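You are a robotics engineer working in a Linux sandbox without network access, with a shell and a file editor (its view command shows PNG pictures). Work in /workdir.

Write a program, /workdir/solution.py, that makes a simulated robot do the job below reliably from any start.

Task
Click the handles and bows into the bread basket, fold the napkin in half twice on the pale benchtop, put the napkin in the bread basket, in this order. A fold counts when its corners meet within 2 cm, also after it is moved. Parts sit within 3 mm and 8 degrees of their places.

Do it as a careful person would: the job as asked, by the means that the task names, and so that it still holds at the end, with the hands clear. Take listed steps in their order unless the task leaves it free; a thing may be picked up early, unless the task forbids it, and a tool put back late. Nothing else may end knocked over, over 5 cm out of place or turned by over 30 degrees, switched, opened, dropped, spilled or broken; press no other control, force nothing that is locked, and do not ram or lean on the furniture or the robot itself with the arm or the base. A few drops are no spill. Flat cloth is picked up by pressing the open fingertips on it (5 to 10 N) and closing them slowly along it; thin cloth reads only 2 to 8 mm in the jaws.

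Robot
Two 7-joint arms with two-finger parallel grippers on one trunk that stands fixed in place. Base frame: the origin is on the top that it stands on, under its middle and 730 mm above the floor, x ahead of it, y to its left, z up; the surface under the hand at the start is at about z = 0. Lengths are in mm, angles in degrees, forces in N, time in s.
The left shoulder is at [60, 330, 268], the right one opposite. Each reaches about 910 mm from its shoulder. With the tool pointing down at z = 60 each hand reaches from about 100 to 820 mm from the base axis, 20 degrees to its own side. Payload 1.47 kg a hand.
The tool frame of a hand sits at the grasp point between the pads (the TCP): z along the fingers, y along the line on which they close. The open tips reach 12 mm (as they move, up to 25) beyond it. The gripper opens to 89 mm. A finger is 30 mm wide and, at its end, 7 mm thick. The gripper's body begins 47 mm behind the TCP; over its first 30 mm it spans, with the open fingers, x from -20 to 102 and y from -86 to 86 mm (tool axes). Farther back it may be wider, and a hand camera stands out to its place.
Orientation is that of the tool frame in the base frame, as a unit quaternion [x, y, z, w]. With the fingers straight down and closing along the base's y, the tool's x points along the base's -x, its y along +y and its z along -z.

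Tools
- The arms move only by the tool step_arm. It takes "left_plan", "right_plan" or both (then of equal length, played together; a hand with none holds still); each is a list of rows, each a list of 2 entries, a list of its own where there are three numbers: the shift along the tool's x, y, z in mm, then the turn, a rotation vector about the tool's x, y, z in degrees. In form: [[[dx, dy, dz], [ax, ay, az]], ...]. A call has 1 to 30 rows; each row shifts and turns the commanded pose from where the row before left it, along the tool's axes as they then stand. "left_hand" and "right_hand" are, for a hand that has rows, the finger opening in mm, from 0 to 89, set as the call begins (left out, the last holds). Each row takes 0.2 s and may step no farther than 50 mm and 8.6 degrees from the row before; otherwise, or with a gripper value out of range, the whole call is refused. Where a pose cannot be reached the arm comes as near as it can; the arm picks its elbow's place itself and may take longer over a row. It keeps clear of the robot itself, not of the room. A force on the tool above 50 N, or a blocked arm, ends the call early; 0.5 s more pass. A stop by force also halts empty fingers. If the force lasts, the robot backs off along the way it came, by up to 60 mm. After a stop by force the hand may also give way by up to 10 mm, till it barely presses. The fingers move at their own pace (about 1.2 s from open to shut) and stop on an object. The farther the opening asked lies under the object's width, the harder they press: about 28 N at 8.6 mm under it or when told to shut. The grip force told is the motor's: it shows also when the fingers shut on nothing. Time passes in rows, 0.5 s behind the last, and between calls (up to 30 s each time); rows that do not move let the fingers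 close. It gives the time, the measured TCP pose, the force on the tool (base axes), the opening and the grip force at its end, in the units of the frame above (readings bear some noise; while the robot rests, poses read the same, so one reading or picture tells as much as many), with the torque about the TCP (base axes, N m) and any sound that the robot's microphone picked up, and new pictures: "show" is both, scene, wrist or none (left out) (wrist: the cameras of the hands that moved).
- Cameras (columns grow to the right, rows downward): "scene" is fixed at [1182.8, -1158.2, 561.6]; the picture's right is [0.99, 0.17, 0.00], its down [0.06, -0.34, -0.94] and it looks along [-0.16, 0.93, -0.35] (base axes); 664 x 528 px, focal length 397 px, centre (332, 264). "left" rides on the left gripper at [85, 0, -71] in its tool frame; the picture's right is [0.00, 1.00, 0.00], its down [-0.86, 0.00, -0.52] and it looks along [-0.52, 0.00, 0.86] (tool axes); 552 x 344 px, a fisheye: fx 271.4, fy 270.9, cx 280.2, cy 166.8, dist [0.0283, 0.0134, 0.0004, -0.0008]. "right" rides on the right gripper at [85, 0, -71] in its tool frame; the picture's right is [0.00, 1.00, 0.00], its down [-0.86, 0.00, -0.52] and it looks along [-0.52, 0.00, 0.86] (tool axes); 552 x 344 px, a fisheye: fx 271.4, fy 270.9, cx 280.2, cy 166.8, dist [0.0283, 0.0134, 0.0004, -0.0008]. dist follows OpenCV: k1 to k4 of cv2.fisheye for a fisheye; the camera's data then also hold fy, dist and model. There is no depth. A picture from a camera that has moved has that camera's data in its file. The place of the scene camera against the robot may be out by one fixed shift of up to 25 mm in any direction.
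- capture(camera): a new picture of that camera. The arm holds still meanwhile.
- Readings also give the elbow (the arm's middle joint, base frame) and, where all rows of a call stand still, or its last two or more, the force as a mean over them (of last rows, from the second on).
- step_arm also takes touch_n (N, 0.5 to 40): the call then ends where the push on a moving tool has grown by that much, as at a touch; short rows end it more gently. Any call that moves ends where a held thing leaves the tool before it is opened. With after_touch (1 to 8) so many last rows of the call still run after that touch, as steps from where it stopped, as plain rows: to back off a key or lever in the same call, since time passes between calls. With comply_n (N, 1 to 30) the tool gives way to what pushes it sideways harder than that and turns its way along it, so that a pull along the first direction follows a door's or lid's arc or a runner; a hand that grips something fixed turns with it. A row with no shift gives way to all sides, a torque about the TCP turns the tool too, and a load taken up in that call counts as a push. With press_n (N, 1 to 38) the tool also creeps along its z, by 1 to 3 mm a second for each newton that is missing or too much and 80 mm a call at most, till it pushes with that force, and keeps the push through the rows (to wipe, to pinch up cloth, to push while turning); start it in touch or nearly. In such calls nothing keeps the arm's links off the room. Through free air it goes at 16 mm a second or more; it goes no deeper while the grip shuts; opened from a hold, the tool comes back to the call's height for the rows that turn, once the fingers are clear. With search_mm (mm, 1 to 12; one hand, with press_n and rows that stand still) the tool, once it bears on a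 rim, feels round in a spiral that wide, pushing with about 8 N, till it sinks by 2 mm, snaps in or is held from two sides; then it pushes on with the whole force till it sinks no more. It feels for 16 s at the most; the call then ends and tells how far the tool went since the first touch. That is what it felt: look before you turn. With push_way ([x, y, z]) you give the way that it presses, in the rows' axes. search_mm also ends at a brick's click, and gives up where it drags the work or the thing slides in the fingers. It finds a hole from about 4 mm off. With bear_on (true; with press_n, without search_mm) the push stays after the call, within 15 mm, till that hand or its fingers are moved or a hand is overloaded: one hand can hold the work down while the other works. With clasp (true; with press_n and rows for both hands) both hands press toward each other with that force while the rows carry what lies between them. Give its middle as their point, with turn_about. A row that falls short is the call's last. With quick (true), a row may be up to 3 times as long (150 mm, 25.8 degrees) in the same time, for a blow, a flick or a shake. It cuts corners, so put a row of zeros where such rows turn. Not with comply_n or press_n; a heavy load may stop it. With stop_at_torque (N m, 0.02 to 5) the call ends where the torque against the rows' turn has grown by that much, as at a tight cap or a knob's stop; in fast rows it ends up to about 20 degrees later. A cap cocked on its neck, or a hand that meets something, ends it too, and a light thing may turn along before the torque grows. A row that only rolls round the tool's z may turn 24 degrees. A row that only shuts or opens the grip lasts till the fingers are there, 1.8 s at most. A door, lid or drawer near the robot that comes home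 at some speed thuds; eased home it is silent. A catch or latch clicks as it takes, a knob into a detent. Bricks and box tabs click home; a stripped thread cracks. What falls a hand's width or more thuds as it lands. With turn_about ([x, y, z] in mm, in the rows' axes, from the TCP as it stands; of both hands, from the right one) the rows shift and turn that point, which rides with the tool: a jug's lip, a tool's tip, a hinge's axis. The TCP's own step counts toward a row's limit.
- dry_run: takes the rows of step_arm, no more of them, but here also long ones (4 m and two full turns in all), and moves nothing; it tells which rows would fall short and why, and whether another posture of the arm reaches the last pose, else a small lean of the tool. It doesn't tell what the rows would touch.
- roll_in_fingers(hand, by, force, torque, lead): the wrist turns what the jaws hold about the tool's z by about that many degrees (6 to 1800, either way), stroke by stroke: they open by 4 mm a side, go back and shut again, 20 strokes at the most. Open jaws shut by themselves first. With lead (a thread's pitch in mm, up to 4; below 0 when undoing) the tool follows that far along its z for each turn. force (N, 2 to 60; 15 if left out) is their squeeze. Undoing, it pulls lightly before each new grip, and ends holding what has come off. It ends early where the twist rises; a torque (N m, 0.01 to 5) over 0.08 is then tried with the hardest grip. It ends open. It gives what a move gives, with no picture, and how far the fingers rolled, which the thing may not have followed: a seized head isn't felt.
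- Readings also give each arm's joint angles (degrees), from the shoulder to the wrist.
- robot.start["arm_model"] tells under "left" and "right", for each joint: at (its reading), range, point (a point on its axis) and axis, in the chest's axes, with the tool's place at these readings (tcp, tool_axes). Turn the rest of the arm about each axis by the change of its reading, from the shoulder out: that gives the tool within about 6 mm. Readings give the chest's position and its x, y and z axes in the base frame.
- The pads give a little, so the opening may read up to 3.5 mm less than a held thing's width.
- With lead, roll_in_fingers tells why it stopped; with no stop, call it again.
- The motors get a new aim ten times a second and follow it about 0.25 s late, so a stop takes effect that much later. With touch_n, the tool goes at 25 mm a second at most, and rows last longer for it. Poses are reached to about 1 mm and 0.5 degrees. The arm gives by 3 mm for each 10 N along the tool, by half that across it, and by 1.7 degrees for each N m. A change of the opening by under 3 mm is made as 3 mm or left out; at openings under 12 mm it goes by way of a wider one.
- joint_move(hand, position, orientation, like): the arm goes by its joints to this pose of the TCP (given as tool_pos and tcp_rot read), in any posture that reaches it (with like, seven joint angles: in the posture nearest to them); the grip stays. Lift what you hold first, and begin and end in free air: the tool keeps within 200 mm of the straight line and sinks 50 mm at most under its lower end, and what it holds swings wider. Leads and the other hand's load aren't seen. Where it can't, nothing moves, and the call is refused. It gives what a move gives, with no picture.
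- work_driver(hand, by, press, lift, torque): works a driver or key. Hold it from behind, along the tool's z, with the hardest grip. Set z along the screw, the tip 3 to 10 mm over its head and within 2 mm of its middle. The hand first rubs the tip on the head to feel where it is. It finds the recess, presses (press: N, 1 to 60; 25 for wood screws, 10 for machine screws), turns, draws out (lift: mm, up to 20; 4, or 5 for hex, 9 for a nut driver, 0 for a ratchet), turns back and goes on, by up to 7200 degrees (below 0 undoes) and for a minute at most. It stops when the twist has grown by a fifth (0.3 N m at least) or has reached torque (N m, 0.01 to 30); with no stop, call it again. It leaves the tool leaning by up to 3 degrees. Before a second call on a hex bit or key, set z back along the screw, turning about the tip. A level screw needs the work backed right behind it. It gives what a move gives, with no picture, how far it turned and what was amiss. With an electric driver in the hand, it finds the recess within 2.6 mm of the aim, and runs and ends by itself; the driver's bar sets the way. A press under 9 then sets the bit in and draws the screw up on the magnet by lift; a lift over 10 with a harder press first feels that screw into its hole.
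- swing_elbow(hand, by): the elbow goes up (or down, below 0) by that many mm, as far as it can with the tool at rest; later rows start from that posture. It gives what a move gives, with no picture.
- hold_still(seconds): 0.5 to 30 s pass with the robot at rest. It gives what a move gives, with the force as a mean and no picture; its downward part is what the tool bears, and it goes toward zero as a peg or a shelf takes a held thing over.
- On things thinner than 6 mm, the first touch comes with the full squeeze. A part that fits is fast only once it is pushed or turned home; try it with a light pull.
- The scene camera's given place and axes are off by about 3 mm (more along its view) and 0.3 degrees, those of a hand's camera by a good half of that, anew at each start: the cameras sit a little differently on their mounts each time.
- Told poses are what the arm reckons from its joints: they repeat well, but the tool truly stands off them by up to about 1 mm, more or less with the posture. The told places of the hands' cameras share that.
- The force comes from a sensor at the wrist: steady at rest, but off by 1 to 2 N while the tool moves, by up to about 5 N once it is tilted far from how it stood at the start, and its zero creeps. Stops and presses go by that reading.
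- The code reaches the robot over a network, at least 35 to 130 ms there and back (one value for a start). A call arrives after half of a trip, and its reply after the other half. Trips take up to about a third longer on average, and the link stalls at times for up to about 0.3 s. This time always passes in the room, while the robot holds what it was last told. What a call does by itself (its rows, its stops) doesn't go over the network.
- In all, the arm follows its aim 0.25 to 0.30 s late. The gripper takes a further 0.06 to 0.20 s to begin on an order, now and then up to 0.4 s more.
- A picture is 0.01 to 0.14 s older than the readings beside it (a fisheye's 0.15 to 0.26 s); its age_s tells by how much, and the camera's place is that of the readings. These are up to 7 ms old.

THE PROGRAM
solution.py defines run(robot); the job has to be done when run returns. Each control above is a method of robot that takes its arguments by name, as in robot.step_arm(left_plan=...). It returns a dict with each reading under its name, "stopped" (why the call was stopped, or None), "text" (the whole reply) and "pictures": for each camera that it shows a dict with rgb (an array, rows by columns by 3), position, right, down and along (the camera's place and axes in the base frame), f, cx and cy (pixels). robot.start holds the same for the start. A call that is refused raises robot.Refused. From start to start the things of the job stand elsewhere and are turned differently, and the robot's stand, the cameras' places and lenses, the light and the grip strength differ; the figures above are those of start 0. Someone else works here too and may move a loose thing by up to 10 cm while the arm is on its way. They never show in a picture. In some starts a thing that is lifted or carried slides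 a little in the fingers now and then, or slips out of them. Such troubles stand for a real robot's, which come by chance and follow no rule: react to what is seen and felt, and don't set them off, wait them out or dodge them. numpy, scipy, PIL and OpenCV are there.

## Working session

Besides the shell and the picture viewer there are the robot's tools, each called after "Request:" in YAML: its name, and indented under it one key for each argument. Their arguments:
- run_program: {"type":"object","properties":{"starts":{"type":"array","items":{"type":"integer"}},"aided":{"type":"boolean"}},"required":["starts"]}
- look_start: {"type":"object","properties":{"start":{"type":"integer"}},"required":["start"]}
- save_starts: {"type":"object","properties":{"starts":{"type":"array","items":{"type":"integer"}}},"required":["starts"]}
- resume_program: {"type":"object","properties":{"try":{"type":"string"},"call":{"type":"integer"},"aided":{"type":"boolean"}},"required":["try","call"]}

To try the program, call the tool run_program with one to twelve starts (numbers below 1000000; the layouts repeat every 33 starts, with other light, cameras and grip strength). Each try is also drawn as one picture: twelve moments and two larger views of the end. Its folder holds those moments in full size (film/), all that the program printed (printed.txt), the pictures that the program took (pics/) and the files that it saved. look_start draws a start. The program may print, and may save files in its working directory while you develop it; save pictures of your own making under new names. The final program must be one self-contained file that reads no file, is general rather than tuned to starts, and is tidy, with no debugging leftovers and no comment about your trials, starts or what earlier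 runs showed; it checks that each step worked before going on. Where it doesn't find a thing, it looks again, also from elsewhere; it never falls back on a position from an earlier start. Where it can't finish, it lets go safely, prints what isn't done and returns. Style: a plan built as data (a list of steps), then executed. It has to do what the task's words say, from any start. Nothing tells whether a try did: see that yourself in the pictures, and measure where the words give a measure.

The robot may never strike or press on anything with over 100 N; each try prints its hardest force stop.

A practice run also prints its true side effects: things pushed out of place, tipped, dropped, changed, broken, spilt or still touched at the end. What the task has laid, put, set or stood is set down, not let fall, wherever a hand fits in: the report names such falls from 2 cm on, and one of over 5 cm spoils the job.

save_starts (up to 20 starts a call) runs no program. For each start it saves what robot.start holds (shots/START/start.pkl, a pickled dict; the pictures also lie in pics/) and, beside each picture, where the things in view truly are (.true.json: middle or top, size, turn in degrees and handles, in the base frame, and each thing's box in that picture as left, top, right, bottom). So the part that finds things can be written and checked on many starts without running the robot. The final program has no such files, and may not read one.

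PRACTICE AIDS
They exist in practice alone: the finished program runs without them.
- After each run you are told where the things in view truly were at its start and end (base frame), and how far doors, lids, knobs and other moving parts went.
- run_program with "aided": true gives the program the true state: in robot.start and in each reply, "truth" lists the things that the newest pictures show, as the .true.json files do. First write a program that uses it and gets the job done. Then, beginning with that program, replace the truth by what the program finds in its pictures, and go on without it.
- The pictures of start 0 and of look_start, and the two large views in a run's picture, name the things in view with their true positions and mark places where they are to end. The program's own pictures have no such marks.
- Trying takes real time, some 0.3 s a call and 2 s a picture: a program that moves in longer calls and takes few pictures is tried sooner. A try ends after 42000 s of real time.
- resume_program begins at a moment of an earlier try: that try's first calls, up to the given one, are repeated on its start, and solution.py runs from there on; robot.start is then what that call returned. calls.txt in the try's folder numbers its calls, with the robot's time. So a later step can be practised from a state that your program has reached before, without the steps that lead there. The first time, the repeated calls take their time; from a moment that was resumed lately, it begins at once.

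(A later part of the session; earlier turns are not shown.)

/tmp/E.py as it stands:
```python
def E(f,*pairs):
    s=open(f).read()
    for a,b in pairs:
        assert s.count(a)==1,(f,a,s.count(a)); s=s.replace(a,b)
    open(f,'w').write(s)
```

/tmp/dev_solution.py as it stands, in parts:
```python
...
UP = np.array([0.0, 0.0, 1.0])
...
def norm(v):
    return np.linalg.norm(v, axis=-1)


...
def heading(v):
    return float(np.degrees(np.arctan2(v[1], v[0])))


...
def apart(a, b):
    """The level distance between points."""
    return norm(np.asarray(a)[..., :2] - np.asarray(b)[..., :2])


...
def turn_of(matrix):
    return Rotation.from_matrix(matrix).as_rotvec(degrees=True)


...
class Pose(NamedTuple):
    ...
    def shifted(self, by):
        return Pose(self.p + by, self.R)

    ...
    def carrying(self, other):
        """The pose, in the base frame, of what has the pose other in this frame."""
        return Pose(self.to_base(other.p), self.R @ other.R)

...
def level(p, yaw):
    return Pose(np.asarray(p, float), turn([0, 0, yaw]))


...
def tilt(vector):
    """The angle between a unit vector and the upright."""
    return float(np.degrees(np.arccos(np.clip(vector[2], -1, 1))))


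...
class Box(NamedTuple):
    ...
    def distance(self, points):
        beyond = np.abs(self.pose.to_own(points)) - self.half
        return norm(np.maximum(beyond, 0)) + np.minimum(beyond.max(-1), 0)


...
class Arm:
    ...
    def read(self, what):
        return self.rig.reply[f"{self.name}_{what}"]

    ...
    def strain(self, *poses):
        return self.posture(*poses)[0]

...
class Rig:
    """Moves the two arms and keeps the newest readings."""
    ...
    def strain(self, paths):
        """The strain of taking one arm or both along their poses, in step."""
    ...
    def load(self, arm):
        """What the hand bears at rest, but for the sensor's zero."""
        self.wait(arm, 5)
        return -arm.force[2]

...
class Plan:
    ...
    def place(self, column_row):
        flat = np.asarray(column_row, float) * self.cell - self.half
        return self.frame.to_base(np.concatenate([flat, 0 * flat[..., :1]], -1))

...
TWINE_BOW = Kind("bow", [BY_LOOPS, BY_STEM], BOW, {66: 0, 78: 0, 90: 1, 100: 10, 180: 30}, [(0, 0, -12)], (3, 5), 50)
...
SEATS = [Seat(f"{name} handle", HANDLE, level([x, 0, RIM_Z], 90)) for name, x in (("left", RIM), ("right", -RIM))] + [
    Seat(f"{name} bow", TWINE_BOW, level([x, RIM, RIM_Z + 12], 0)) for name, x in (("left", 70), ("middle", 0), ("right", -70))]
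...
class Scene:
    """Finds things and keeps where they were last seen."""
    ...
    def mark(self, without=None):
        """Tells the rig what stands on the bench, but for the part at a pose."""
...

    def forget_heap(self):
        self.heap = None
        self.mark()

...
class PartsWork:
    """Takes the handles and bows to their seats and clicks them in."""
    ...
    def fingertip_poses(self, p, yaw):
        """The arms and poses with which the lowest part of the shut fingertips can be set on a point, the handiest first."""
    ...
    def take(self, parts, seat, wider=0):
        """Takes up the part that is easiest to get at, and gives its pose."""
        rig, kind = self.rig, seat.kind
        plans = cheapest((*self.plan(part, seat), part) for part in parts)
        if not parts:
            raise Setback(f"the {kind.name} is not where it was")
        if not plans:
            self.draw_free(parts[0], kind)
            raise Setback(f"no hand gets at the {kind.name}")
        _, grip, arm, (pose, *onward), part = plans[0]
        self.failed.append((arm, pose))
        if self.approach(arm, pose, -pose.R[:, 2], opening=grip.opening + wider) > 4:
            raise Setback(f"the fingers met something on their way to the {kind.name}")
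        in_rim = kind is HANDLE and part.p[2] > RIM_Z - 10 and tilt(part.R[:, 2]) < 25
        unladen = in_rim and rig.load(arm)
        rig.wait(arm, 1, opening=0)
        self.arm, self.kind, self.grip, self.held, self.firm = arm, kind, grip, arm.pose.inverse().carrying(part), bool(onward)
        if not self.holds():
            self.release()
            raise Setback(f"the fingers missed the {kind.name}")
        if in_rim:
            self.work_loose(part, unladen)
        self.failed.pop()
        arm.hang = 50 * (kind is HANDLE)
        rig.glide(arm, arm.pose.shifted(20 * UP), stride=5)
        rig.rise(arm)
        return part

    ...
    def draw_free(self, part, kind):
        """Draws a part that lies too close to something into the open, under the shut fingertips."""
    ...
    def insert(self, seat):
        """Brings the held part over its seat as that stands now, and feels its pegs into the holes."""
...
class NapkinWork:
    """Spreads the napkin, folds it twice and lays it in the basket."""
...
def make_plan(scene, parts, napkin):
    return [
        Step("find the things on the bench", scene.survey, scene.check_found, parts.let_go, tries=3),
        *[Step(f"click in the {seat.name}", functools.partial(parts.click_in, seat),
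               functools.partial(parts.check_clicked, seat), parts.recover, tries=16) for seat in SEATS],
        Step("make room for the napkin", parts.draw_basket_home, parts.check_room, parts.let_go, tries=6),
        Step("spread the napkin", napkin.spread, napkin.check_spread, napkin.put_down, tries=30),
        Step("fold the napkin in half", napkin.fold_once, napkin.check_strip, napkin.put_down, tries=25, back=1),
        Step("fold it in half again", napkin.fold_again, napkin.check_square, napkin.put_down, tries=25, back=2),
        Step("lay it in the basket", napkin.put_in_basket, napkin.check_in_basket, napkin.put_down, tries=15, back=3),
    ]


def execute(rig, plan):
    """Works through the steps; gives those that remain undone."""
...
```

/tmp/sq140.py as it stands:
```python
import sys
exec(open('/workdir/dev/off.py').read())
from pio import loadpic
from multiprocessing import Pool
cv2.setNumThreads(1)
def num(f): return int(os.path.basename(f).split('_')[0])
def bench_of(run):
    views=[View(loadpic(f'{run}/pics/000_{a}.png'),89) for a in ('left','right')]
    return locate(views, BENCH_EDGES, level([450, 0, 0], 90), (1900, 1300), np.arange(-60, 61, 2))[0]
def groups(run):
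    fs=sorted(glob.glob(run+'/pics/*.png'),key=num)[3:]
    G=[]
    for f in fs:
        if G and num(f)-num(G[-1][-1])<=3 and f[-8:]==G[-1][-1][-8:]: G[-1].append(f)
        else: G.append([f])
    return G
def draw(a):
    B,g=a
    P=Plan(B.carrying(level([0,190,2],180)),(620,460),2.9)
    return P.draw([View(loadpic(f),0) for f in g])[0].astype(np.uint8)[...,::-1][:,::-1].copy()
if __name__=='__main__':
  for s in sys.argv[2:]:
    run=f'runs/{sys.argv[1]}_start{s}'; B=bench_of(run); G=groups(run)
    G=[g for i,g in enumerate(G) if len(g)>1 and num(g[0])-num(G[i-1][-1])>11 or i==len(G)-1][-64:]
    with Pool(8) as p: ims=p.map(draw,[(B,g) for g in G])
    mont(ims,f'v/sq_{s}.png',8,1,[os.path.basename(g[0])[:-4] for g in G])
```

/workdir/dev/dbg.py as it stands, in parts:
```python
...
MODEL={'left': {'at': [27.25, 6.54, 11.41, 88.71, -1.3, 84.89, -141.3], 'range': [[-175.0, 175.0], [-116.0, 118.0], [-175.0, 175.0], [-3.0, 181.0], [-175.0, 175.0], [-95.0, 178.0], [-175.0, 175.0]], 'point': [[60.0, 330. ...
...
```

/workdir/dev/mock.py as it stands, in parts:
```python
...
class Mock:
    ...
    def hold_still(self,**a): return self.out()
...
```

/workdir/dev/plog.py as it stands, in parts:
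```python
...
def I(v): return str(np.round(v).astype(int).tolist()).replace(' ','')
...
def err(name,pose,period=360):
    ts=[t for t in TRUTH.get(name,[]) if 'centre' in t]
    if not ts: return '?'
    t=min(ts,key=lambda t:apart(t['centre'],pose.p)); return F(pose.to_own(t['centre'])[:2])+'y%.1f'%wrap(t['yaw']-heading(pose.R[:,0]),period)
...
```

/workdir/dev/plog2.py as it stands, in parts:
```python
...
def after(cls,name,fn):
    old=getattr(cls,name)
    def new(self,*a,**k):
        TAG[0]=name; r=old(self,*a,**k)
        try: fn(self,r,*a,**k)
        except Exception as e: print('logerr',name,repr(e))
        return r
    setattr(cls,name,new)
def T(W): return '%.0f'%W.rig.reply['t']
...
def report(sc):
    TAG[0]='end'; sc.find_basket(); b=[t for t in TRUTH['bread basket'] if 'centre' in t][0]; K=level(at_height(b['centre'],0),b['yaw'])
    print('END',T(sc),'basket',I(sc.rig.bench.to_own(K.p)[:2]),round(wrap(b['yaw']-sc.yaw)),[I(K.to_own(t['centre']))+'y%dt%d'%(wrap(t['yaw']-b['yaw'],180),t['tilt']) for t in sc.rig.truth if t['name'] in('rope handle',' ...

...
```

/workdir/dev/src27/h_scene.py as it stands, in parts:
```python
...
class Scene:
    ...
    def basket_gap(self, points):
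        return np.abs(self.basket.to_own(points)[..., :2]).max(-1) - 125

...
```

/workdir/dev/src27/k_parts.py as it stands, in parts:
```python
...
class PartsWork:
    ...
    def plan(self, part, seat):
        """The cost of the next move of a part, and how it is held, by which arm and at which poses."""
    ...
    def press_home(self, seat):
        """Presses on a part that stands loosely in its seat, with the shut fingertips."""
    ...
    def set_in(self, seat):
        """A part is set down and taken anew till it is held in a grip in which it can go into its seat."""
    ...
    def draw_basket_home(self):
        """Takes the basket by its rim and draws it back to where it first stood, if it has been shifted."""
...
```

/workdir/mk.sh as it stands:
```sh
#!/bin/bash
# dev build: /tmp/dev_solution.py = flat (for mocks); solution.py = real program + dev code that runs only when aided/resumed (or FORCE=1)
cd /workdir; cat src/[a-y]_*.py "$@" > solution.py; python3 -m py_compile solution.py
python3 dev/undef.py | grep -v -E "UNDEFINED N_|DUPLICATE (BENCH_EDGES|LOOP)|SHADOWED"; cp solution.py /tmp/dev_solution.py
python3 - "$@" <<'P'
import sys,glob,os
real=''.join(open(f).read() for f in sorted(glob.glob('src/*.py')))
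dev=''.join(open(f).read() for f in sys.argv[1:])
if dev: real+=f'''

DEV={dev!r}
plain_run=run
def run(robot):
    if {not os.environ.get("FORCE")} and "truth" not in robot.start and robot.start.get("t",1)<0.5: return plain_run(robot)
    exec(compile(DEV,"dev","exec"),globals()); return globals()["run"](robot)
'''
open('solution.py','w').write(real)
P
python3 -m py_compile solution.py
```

View /workdir/v/f147.png

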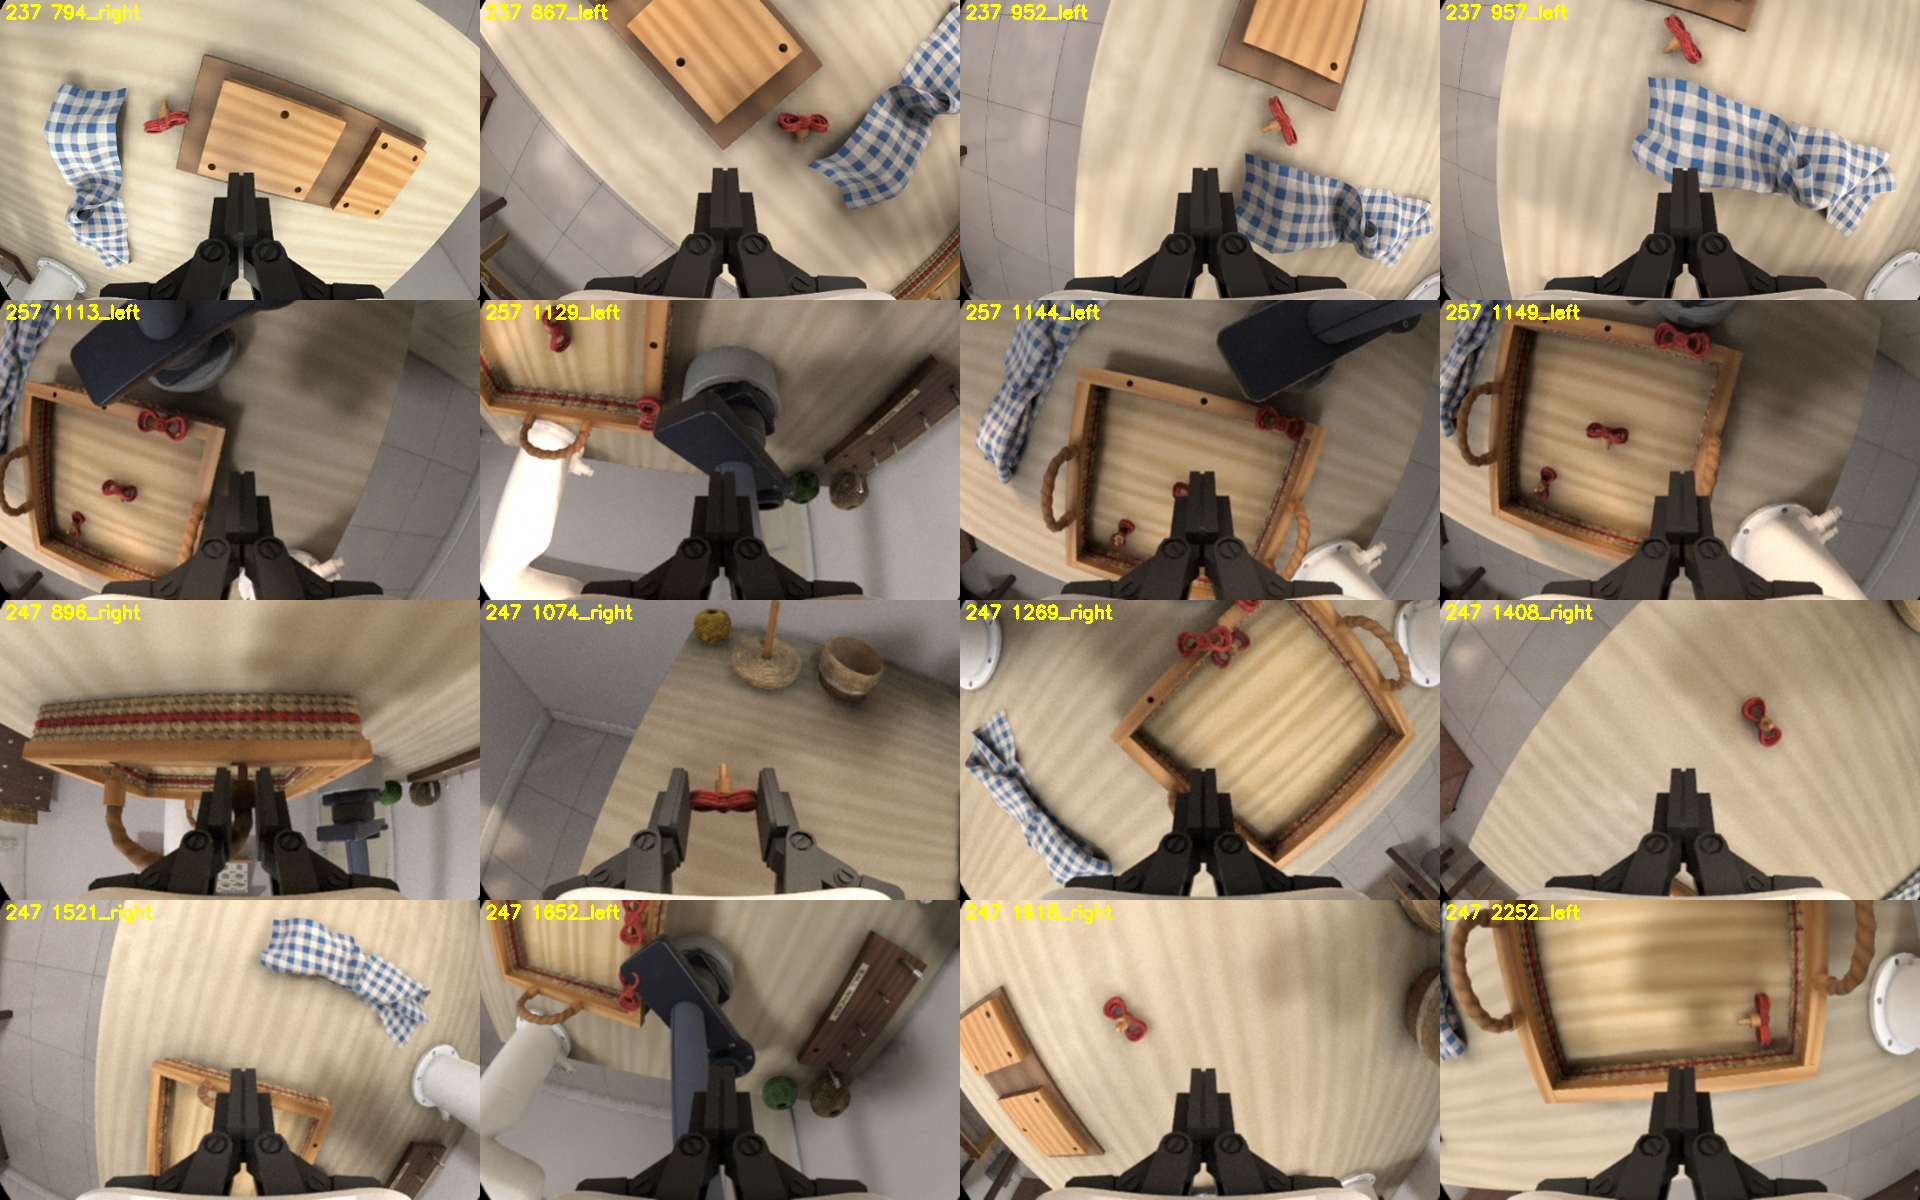

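```bash
cd /workdir && python3 - <<'P'
import sys; sys.path.insert(0,'/tmp')
from E import E
E('src/h_scene.py',('''    def forget_heap(self):
''','''    def narrow_heap(self, p):
        """The napkin is soft and does not fill its box, so that may shrink where it keeps the hands off a place."""
        if self.heap and self.heap.distance(p) < 40:
            self.heap = Box(self.heap.pose, np.maximum(np.subtract(self.heap.half, (20, 20, 0)), 10))

    def forget_heap(self):
'''))
E('src/k_parts.py',('''        if not plans:
            self.draw_free(parts[0], kind)
''','''        if not plans:
            self.scene.narrow_heap(parts[0].p)
            self.draw_free(parts[0], kind)
'''))
E('src/x_steps.py',('parts.recover, tries=16','parts.recover, tries=28'))
P
./mk.sh; cat > /tmp/t257.py <<'P'
import pickle,sys
exec(open('/tmp/dev_solution.py').read())
start,calls=pickle.load(open('/workdir/runs/146_start225/calls.pkl','rb'))
class R: pass
r=R(); r.start=start
rig=Rig(r); rig.bench=level([559,36,0],135); sc=Scene(rig); W=PartsWork(sc)
sc.board=level([637,-295,0],131); sc.racked=[]; sc.filled=SEATS[:3]
for b in ([187,103,0],[184,95,0],[180,90,0],[215,131,0]):
    sc.basket=level(b,135.5); part=sc.basket.carrying(SEATS[2].place); sc.mark(without=part)
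    print(b,[(a.name,round(W.strain(a,p),1),round(tilt(-p.R[:,2])),round(heading(p.R[:,1]))) for a,p in W.fingertip_poses(part.p+TWINE_BOW.shape[:,2].max()*UP,heading(part.R[:,0]))])
    print('   45',[(a.name,round(W.strain(a,p),1),round(tilt(-p.R[:,2])),round(heading(p.R[:,1]))) for a,p in W.fingertip_poses(part.p+TWINE_BOW.shape[:,2].max()*UP,heading(part.R[:,0])+45)])
print([a.base for a in rig.arms])
P
python3 /tmp/t257.py; grep -n -B12 -A6 "dry_run" runs/147_start257/calls.txt | tail -24 | tr '\n' ';'
```

```text
checked
[187, 103, 0] [('left', np.float64(2.5), 14, -44), ('right', np.float64(0.9), 28, 42), ('right', np.float64(1.9), 28, -138)]
   45 [('left', np.float64(3.3), 0, -90), ('right', np.float64(0.2), 14, 1), ('right', np.float64(0.3), 14, 90), ('right', np.float64(0.3), 14, -90), ('left', np.float64(4.3), 14, 0), ('left', np.float64(4.5), 14, 91), ('right', np.float64(4.2), 28, -179), ('left', np.float64(9.2), 28, -180)]
[184, 95, 0] [('left', np.float64(6.4), 0, -45), ('right', np.float64(0.1), 28, 42), ('right', np.float64(1.1), 28, -138), ('left', np.float64(7.2), 28, 42), ('left', np.float64(7.8), 28, -138)]
   45 [('right', np.float64(0.3), 14, -90), ('right', np.float64(0.9), 28, 90), ('left', np.float64(7.6), 28, 91), ('left', np.float64(13.9), 42, 180)]
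[180, 90, 0] []
   45 []
[215, 131, 0] [('right', np.float64(0.3), 0, -45), ('right', np.float64(0.3), 0, 46), ('right', np.float64(1.1), 0, -134), ('left', np.float64(2.1), 14, -135), ('left', np.float64(3.3), 14, 45), ('left', np.float64(1.7), 28, -41), ('left', np.float64(8.2), 28, 139), ('right', np.float64(9.9), 28, 139)]
   45 [('right', np.float64(0.4), 0, -90), ('right', np.float64(0.5), 0, 90), ('right', np.float64(4.2), 0, 1), ('left', np.float64(4.2), 0, 90), ('left', np.float64(2.1), 14, -179), ('right', np.float64(3.5), 14, -180), ('left', np.float64(4.7), 14, 1), ('left', np.float64(1.0), 28, -90)]
[array([ 60. , 329.9,   0. ]), array([  60. , -330.1,    0. ])]
973-973 1559.6 s step_arm;974-974 1561.4 s step_arm;975-975 1562.6 s step_arm;976-976 1564.1 s step_arm;--;989-989 1585.2 s capture;990-990 1587.4 s step_arm;991-991 1588.4 s step_arm;992-992 1588.5 s capture;993-993 1594.5 s joint_move;994-994 1595.5 s step_arm;995-995 1595.5 s capture;996-996 1597.6 s step_arm;997-997 1597.6 s capture;998-998 1599.0 s step_arm;999-999 1599.1 s capture;1000-1000 1609.7 s joint_move;1001:1001 1609.7 s dry_run;1002-1002 1617.2 s joint_move;1003-1003 1620.1 s joint_move;1004-1004 1621.1 s step_arm;1005-1005 1621.2 s capture;1006-1006 1622.6 s step_arm;1007-1007 1622.7 s capture;
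```

```bash
cd /workdir && python3 - <<'P'
import sys; sys.path.insert(0,'/tmp')
from E import E
E('src/h_scene.py',
('''        self.home = None                                     # where the basket stood at first
''','''        self.home = self.berth = None                        # where the basket stood at first, and where it is to stand for now
'''),
('''        return apart(self.basket.p, self.home.p) > 35 or norm(turn_of(self.home.R.T @ self.basket.R)) > 12
''','''        return apart(self.basket.p, self.berth.p) > 30 or norm(turn_of(self.berth.R.T @ self.basket.R)) > 12

    def berth_off_trunk(self):
        """Where the trunk leaves the hands little room at the basket, that is to stand a little nearer to the bench's edge."""
        self.berth = self.home.shifted(-np.clip(255 - norm(self.home.p), 0, 45) * self.rig.bench.R[:, 1])
'''),
('        self.home = self.basket\n','        self.home = self.berth = self.basket\n'))
E('src/k_parts.py',
('''        self.misses = 0                              # of handles in the rack
''','''        self.misses = 0                              # of handles in the rack
        self.tried = []                              # the seat of each try
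'''),
('''        if self.scene.basket_is_astray and self.arm is None and not self.laid:
            with contextlib.suppress(Setback):
                self.draw_basket_home()
        if seat not in self.scene.filled:
            self.set_in(seat)
        if not self.rig.snapped:
            self.press_home(seat)
        self.scene.mark()
''','''        scene = self.scene
        self.tried.append(seat)
        if seat.kind is TWINE_BOW and self.tried.count(seat) > 5:
            scene.berth_off_trunk()
        if scene.basket_is_astray and self.arm is None and all(scene.basket_gap(p) > 80 for p in self.laid):
            with contextlib.suppress(Setback):
                self.draw_basket()
        if seat not in scene.filled:
            self.set_in(seat)
        if not self.rig.snapped:
            self.press_home(seat)
        scene.mark()
'''),
('''    def draw_basket_home(self):
        """Takes the basket by its rim and draws it back to where it first stood, if it has been shifted."""
''','''    def draw_basket_home(self):
        self.scene.berth = self.scene.home
        self.draw_basket()

    def draw_basket(self):
        """Takes the basket by its rim and draws it to where it is to stand, unless it stands there."""
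'''),
('scene.home.carrying(grip))','scene.berth.carrying(grip))'))
P
cat > dev/r28.py <<'P'
after(PartsWork,'draw_basket',lambda W,r:print('   basket drawn',T(W),I(W.scene.basket.p),round(heading(W.scene.basket.R[:,0])),err('bread basket',W.scene.basket)))
after(Scene,'narrow_heap',lambda S,r,p:print('   heap',I(S.heap.half),S.heap.distance(p)))
@logged
def run(robot):
    robot.start.setdefault('arm_model',MODEL); r=robot.hold_still(seconds=0.5); robot.start.update(r)
    robot.start['pictures']={n:robot.capture(camera=n)['pictures'][n] for n in ('left','right')}
    rig=Rig(robot); sc=Scene(rig); W=PartsWork(sc); plan=make_plan(sc,W,NapkinWork(sc)); LIMIT[0]=520
    sc.find_bench=lambda:setattr(rig,'bench',level([559,36,0],135))
    try:
        execute(rig,plan[:1]); W.laid=[np.array([536,-182,9.])]; W.tried=[SEATS[2]]*5
        execute(rig,[plan[3],plan[6]]); report(sc)
    except TimeoutError: print('PARTS TIMEOUT')
P
./mk.sh dev/dbg.py dev/plog.py dev/plog2.py dev/r28.py
```

```text
checked
```

Request:
resume_program:
  try: "147_start237"
  call: 1
  aided: true

```text
start 237: the program ran to its end; ended at 368 s after 229 calls; force stops 0; side effects: none; picture: runs/148_start237/film.png
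truly, at the start (base frame, mm): rope handle middle [709.0, -377.0, 44.0], turned 131.0 degrees; rope handle middle [676.0, -339.0, 44.0], turned 131.0 degrees; twine bow middle [619.0, -345.0, 19.0], turned 45.0 degrees; twine bow middle [638.0, -199.0, 19.0], turned -40.0 degrees; twine bow middle [536.0, -182.0, 9.0], turned -7.0 degrees; napkin middle [385.0, -210.0, 15.0], its own corners [[514.0, -141.0, 1.0], [465.0, -172.0, 1.0], [237.0, -257.0, 3.0], [411.0, -240.0, 1.0]], 26% lying open; pale benchtop top [276.0, -247.0, 0.0], turned 135.0 degrees; bread basket top [187.0, 103.0, 5.0], turned 135.0 degrees; handle board middle [637.0, -294.0, 11.0], turned 131.0 degrees; wound flower pot middle [283.0, -657.0, 38.0], turned 135.0 degrees
truly, at the end (base frame, mm): rope handle middle [709.0, -377.0, 44.0], turned 131.0 degrees; rope handle middle [676.0, -339.0, 44.0], turned 131.0 degrees; twine bow middle [619.0, -345.0, 19.0], turned 45.0 degrees; twine bow middle [638.0, -199.0, 19.0], turned -40.0 degrees; twine bow middle [53.0, 68.0, 49.0], turned -45.0 degrees; napkin middle [384.0, -209.0, 14.0], its own corners [[511.0, -134.0, 1.0], [465.0, -172.0, 1.0], [237.0, -257.0, 3.0], [411.0, -240.0, 1.0]], 26% lying open; pale benchtop top [276.0, -247.0, 0.0], turned 135.0 degrees; bread basket top [186.0, 103.0, 5.0], turned 135.0 degrees; bread basket middle [186.0, 103.0, 23.0], turned 135.0 degrees; dyed twine ball middle [-283.0, -7.0, 31.0], turned -5.0 degrees; winder base middle [-184.0, -191.0, 37.0], turned 135.0 degrees
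```

```bash
cd /workdir && ./mk.sh; cut -c1-220 runs/148_*/log.txt
```

```text
checked
done: find the things on the bench
   basket drawn 112 [214,133,0] 136 [0.6,-1.3]y0.4
   heap [38,126,40] 35.666281942551834
    approach l0 short 3.4 
setback (click in the left bow): no hand gets at the bow
  173 take loops l l-9 hold [-7,7] o 38.0 t59(58) d[-0.0,0.9,-0.3] y0 
   measure [0.4,0.9,0.3] t59(59) d[0.3,1.0,-0.8] y-0 
    approach l7 short -1.2 t66
   laid [0,130]
  224 take loops r l-46 hold [-6,7] o 38.3 t66(66) d[-0.1,0.7,-0.1] y0 firm
   measure [0.5,-0.3,0.8] t68(66) d[0.5,-0.3,-1.1] y0 firm
   measure [0.0,0.1,0.2] t26(23) d[-0.3,-0.8,0.1] y1 firm
    approach l23 short 8.3 t0
   dabs 258 5 [-0.6,0.5,8.0] [0.1,-1.6,6.5] [0.6,-0.9,6.7] [0.8,-0.5,7.0] [0.1,-1.1,1.2] o 46.7 basket [0.6,-0.2]y0.5
   see ['t0(0) d[0.2,-0.2,0.6] y0 Y15']
   straightened 298
   see ['t0(0) d[-0.4,-0.4,0.6] y-0 Y-1']
    approach l0 short -0.6 
   pressed 38 333 True z 86
done: click in the left bow
   basket drawn 362 [185,102,0] 135 [0.1,-1.2]y-0.4
done: make room for the napkin
END 368 basket [311,216] 0 ['[-709,-30,44]y-4t0', '[-659,-34,44]y-4t0', '[-623,11,19]y-90t90', '[-533,-106,19]y5t90', '[69,119,49]y0t0']
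cpu 29
```

```bash
cd /workdir && cp solution.py dev/final_c.py && rm -rf dev/src27 && cp -r src dev/src27; timeout 60 python3 /tmp/sq140.py 147 231 263; sed -n 285,402p src/m_napkin.py
```

```text
        def stand_over(arm, path):
            arm.stays = False
            arm.stays = any(rig.try_travel(arm, path[0].shifted(aside * arm.side * way(self.scene.yaw)).lifted_to(110), path[0].lifted_to(110),
                                           onward=path) for aside in (0, 70, 140))
            if arm.stays:
                rig.reach(arm, path[0].lifted_to(110))
            return arm.stays

        keepers = [arm.stays for arm in rig.arms]
        for _, (paths, hold, pinches) in itertools.islice(best_first(choices, ways), 6):
            for order in itertools.permutations(sorted(pinches, key=lambda arm: arm.parked)):
                self.left.stays, self.right.stays = keepers
                if all(stand_over(arm, paths[arm]) for arm in order) and rig.can_glide({arm: path[:4] for arm, path in paths.items()}):
                    for arm in order:
                        self.pinch(arm, paths[arm][0], pinches[arm])
                    self.left.stays = self.right.stays = False
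                    self.carry({arm: path[1:4] for arm, path in paths.items()}, stride=20)
                    return hold
        self.left.stays, self.right.stays = keepers
        raise OutOfReach("the two hands do not get at the napkin")

    def or_farther_in(self, left, right):
        """The choice of two pinches as they are and, for want of room, nearer to each other."""
        along = unit(left.p - right.p)
        return [((a + b) / 2, {self.left: left._replace(p=left.p - a * along), self.right: right._replace(p=right.p + b * along)})
                for a, b in itertools.product((0, 12, 24, 48), repeat=2)]

    def draw_taut(self, hold, stop, span, stride):
        """Draws the hands apart, to a span at the most, till the napkin pulls; gives the hold as it is then."""
        self.carry(self.abreast(hold._replace(span=span), [stop]), stride=stride, touch_n=4)
        return hold._replace(span=(self.left.pose.p - self.right.pose.p) @ self.scene.area.R[:, 0])

    def hang(self, choices, lip=LIP):
        """Hangs the napkin taut between both hands and draws it onto the bench."""
        stops = [(depth - (lip - LIP) * (depth > 200), z) for depth, z in LAYING_OUT]
        hold = self.take_pair(choices, stops, wrings=(0, 90, -90))
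        self.loose, self.scene.napkin_at = None, self.scene.area.to_base([0, 170, 0])
        hold = self.draw_taut(hold, stops[0], LONGEST_SPAN, stride=5)
        self.carry(self.abreast(hold._replace(span=hold.span - 6), stops[1:]))

    def hang_by_hem(self, hem):
        pinches = [corner_pinch(corner, other.p, INSET, BROAD_LIP) if self.loose is None else top_pinch(corner, other.p)
                   for corner, other in (hem, hem[::-1])]
        self.hang(self.or_farther_in(*pinches), BROAD_LIP)
        self.let_go(self.rig.arms, 45)

    def peel(self, corners):
        """Lifts the top corner off the twice folded napkin, as one turns a page, and hangs it from that and the next."""
        area, (corner,) = self.scene.area, corners
        side = np.sign(area.R[:, 0] @ (corner.p - self.cloth.middle))
        pinch = top_pinch(corner, corner.p - side * area.R[:, 0])

        def route(arm, pose):
            end = Pose(at_height(pose.p + area.R @ [-120 * side, 90, 0], 70), turn([0, 0, 60 * side]) @ pose.R)
            return [(0, [pose.lifted_to(70), end])] if arm.side != side else []

        arm, onward = self.take_single([(0, pinch)], route)
        self.loose, arm.stays = None, True
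        self.carry({arm: onward})
        with contextlib.suppress(OutOfReach):
            self.hang([(0, {self.rig.other(arm): pinch})])
        self.put_down()

    def hang_by_pair(self, pairs):
        """The hand with the thinner pleat holds on."""
        self.hang([(cost, dict(zip(self.rig.arms, pair))) for cost, pair in pairs])
        self.hand_over(max(self.rig.arms, key=lambda arm: arm.opening))

    def hang_by_side(self, pairs):
        """A cuff along a side falls out only once that side hangs down."""
        self.hang_by_pair([(cost, (a, b)) for cost, (a, b) in pairs if abs(wrap(heading(a.p - b.p) - self.scene.yaw, 180)) > 50])

    def hang_on(self, pinches):
        keeper = self.keeper
        self.hang([(cost, {self.rig.other(keeper): pinch}) for cost, pinch in pinches])
        self.hand_over(keeper)

    def hand_over(self, giver):
        self.spent = [giver.pose.p]
        self.let_go([giver], 45, rise=20)
        self.rig.glide(giver, self.clear(giver.pose.shifted(60 * UP + 40 * unit(giver.pose.p - self.rig.other(giver).pose.p))), stride=20)
        self.rig.other(giver).stays = True

    # ---- steps

    def next_moves(self, corners):
        """The moves that may open the napkin further as it lies, the best first, each with its arguments."""
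        cover, ends = self.cloth.cover, loose_ends(self.cloth, corners, self.scene.area)
        hangs = [move for move in self.made if move in (self.hang_by_hem, self.hang_by_pair, self.hang_by_side, self.hang_on)]
        is_open, is_flat = cover > OPEN, self.hem and flat_behind(self.cloth, self.hem)
        stuck = len(hangs) >= (20 if is_flat else 12 if is_open else 6 if cover > TANGLED else 1)
        if self.keeper:
            return [(self.hang_on, [] if is_open or stuck else next_pinches(ends, self.keeper.pose.p, self.spent)), (self.put_down,)]
        neighbours, others = pinch_pairs(ends, is_open)
        if stuck:
            moves = []
        elif is_open:
            promising = is_flat or self.hem and hangs[-1:] != [self.hang_by_hem]
            moves = [(promising, self.hang_by_hem, self.hem),
                     (self.draw_aside not in self.made[-2:], self.draw_aside, corners),
                     (len(hangs) > 2 and {self.hang_on, self.hang_by_side}.isdisjoint(hangs[-2:]), self.hang_by_side, neighbours),
                     (self.hem, self.hang_by_hem, self.hem),
                     (True, self.hang_by_pair, neighbours + others)]
        elif self.loose is not None:
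            loose = self.loose_corners()
            moves = [(self.scene.basket_gap(self.cloth.middle) > 0, self.hang_by_hem if len(loose) == 2 else self.peel, loose)]
        else:
            moves = [(True, self.hang_by_pair, neighbours),
                     (self.draw_out not in self.made[-2:], self.draw_out, ends),
                     (True, self.hang_by_pair, others)]
        return [move for fitting, *move in moves if fitting] + [(self.dangle, ends)]

    def spread(self):
        """Hangs the napkin from corner after corner, till it has hung from a straight hem and shows the opposite one straight."""
        self.scene.forget_heap()
        self.rig.flip_cost = 6
        for _ in range(12):
            corners = self.find_corners()
```

View /workdir/v/sq_231.png

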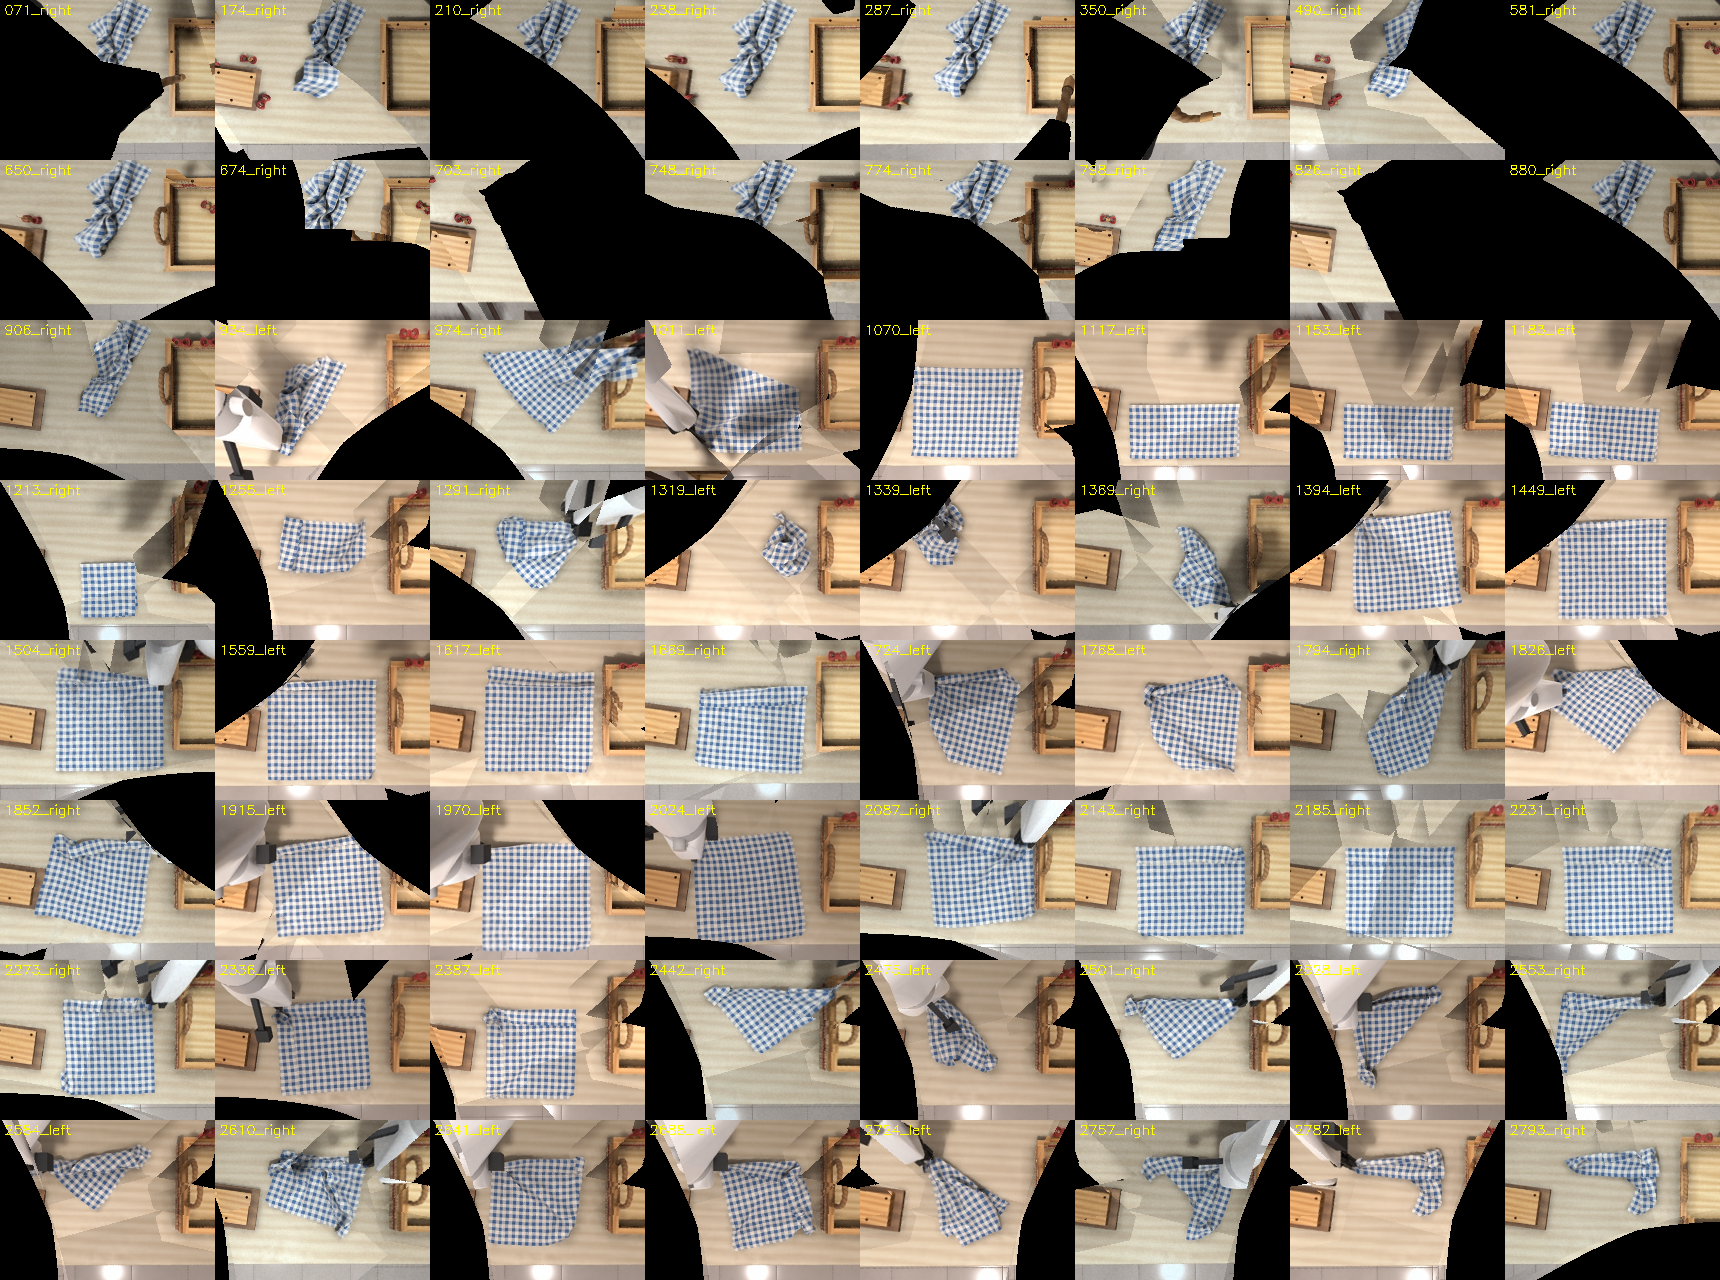

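View /workdir/v/sq_263.png

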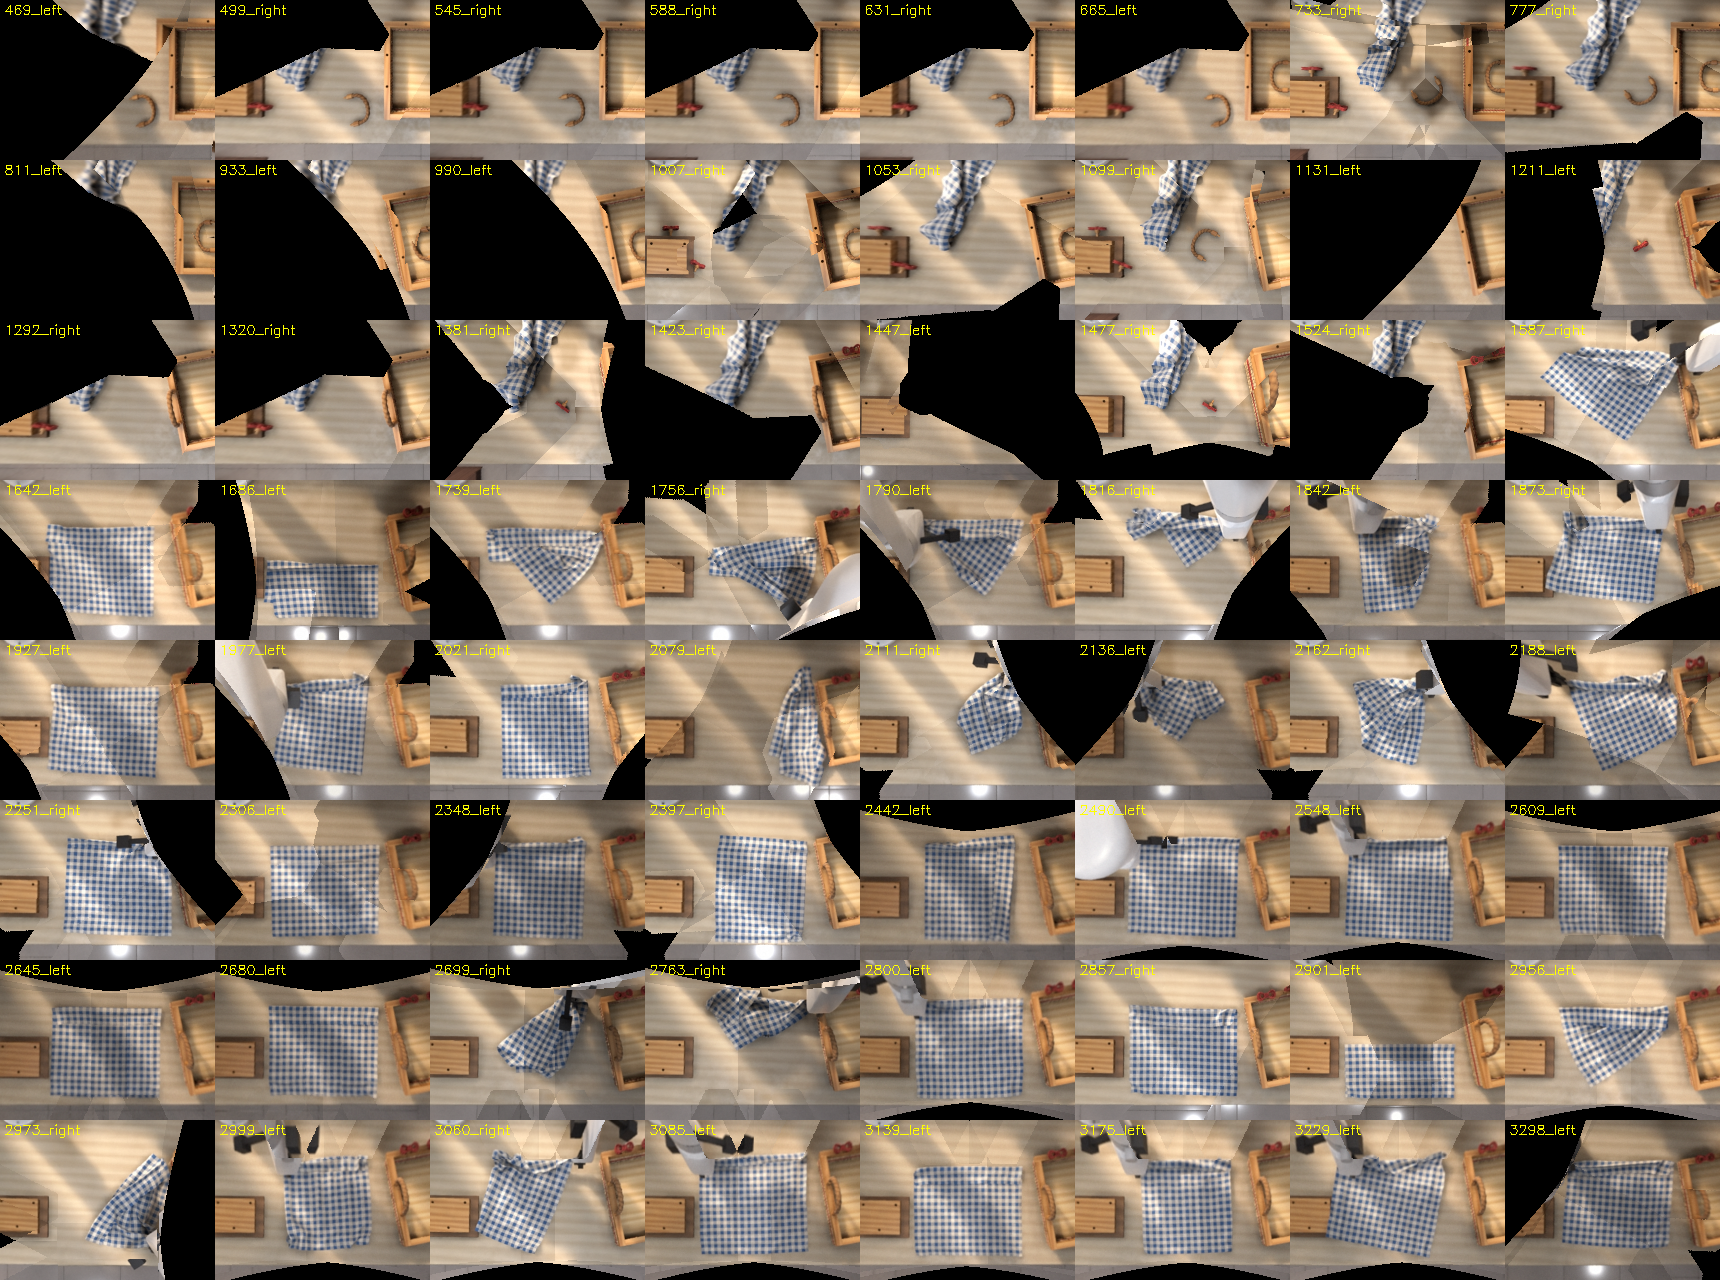

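```bash
cd /workdir && sed -i 's/norm(turn_of(self.berth.R.T @ self.basket.R)) > 12/norm(turn_of(self.berth.R.T @ self.basket.R)) > 8/' src/h_scene.py && ./mk.sh && python3 - <<'P'
import glob,cv2,numpy as np
n=lambda f:int(f.split('/')[-1].split('_')[0])
b=sorted(glob.glob('runs/147_start247/pics/*.png'),key=n); b=[f for f in b if 1425<n(f)<1640]
print([n(f) for f in b])
b=[b[i] for i in np.linspace(0,len(b)-1,36).astype(int)]
def tile(f):
    im=cv2.resize(cv2.imread(f),(320,200)); cv2.putText(im,f.split('/')[-1][:-4],(5,18),0,0.6,(0,255,255),2); return im
cv2.imwrite('v/f247.png',np.vstack([np.hstack([tile(f) for f in b[i:i+6]]) for i in range(0,36,6)]))
P
```

```text
checked
[1437, 1439, 1441, 1454, 1458, 1460, 1465, 1467, 1471, 1473, 1478, 1480, 1484, 1488, 1490, 1493, 1495, 1498, 1500, 1503, 1505, 1508, 1510, 1513, 1515, 1519, 1521, 1524, 1526, 1533, 1535, 1538, 1541, 1545, 1548, 1550, 1553, 1556, 1558, 1560, 1573, 1580, 1582, 1586, 1590, 1592, 1595, 1597, 1600, 1602, 1605, 1608, 1611, 1613, 1616, 1618, 1621, 1623, 1626, 1628, 1631, 1633, 1637, 1639]
```

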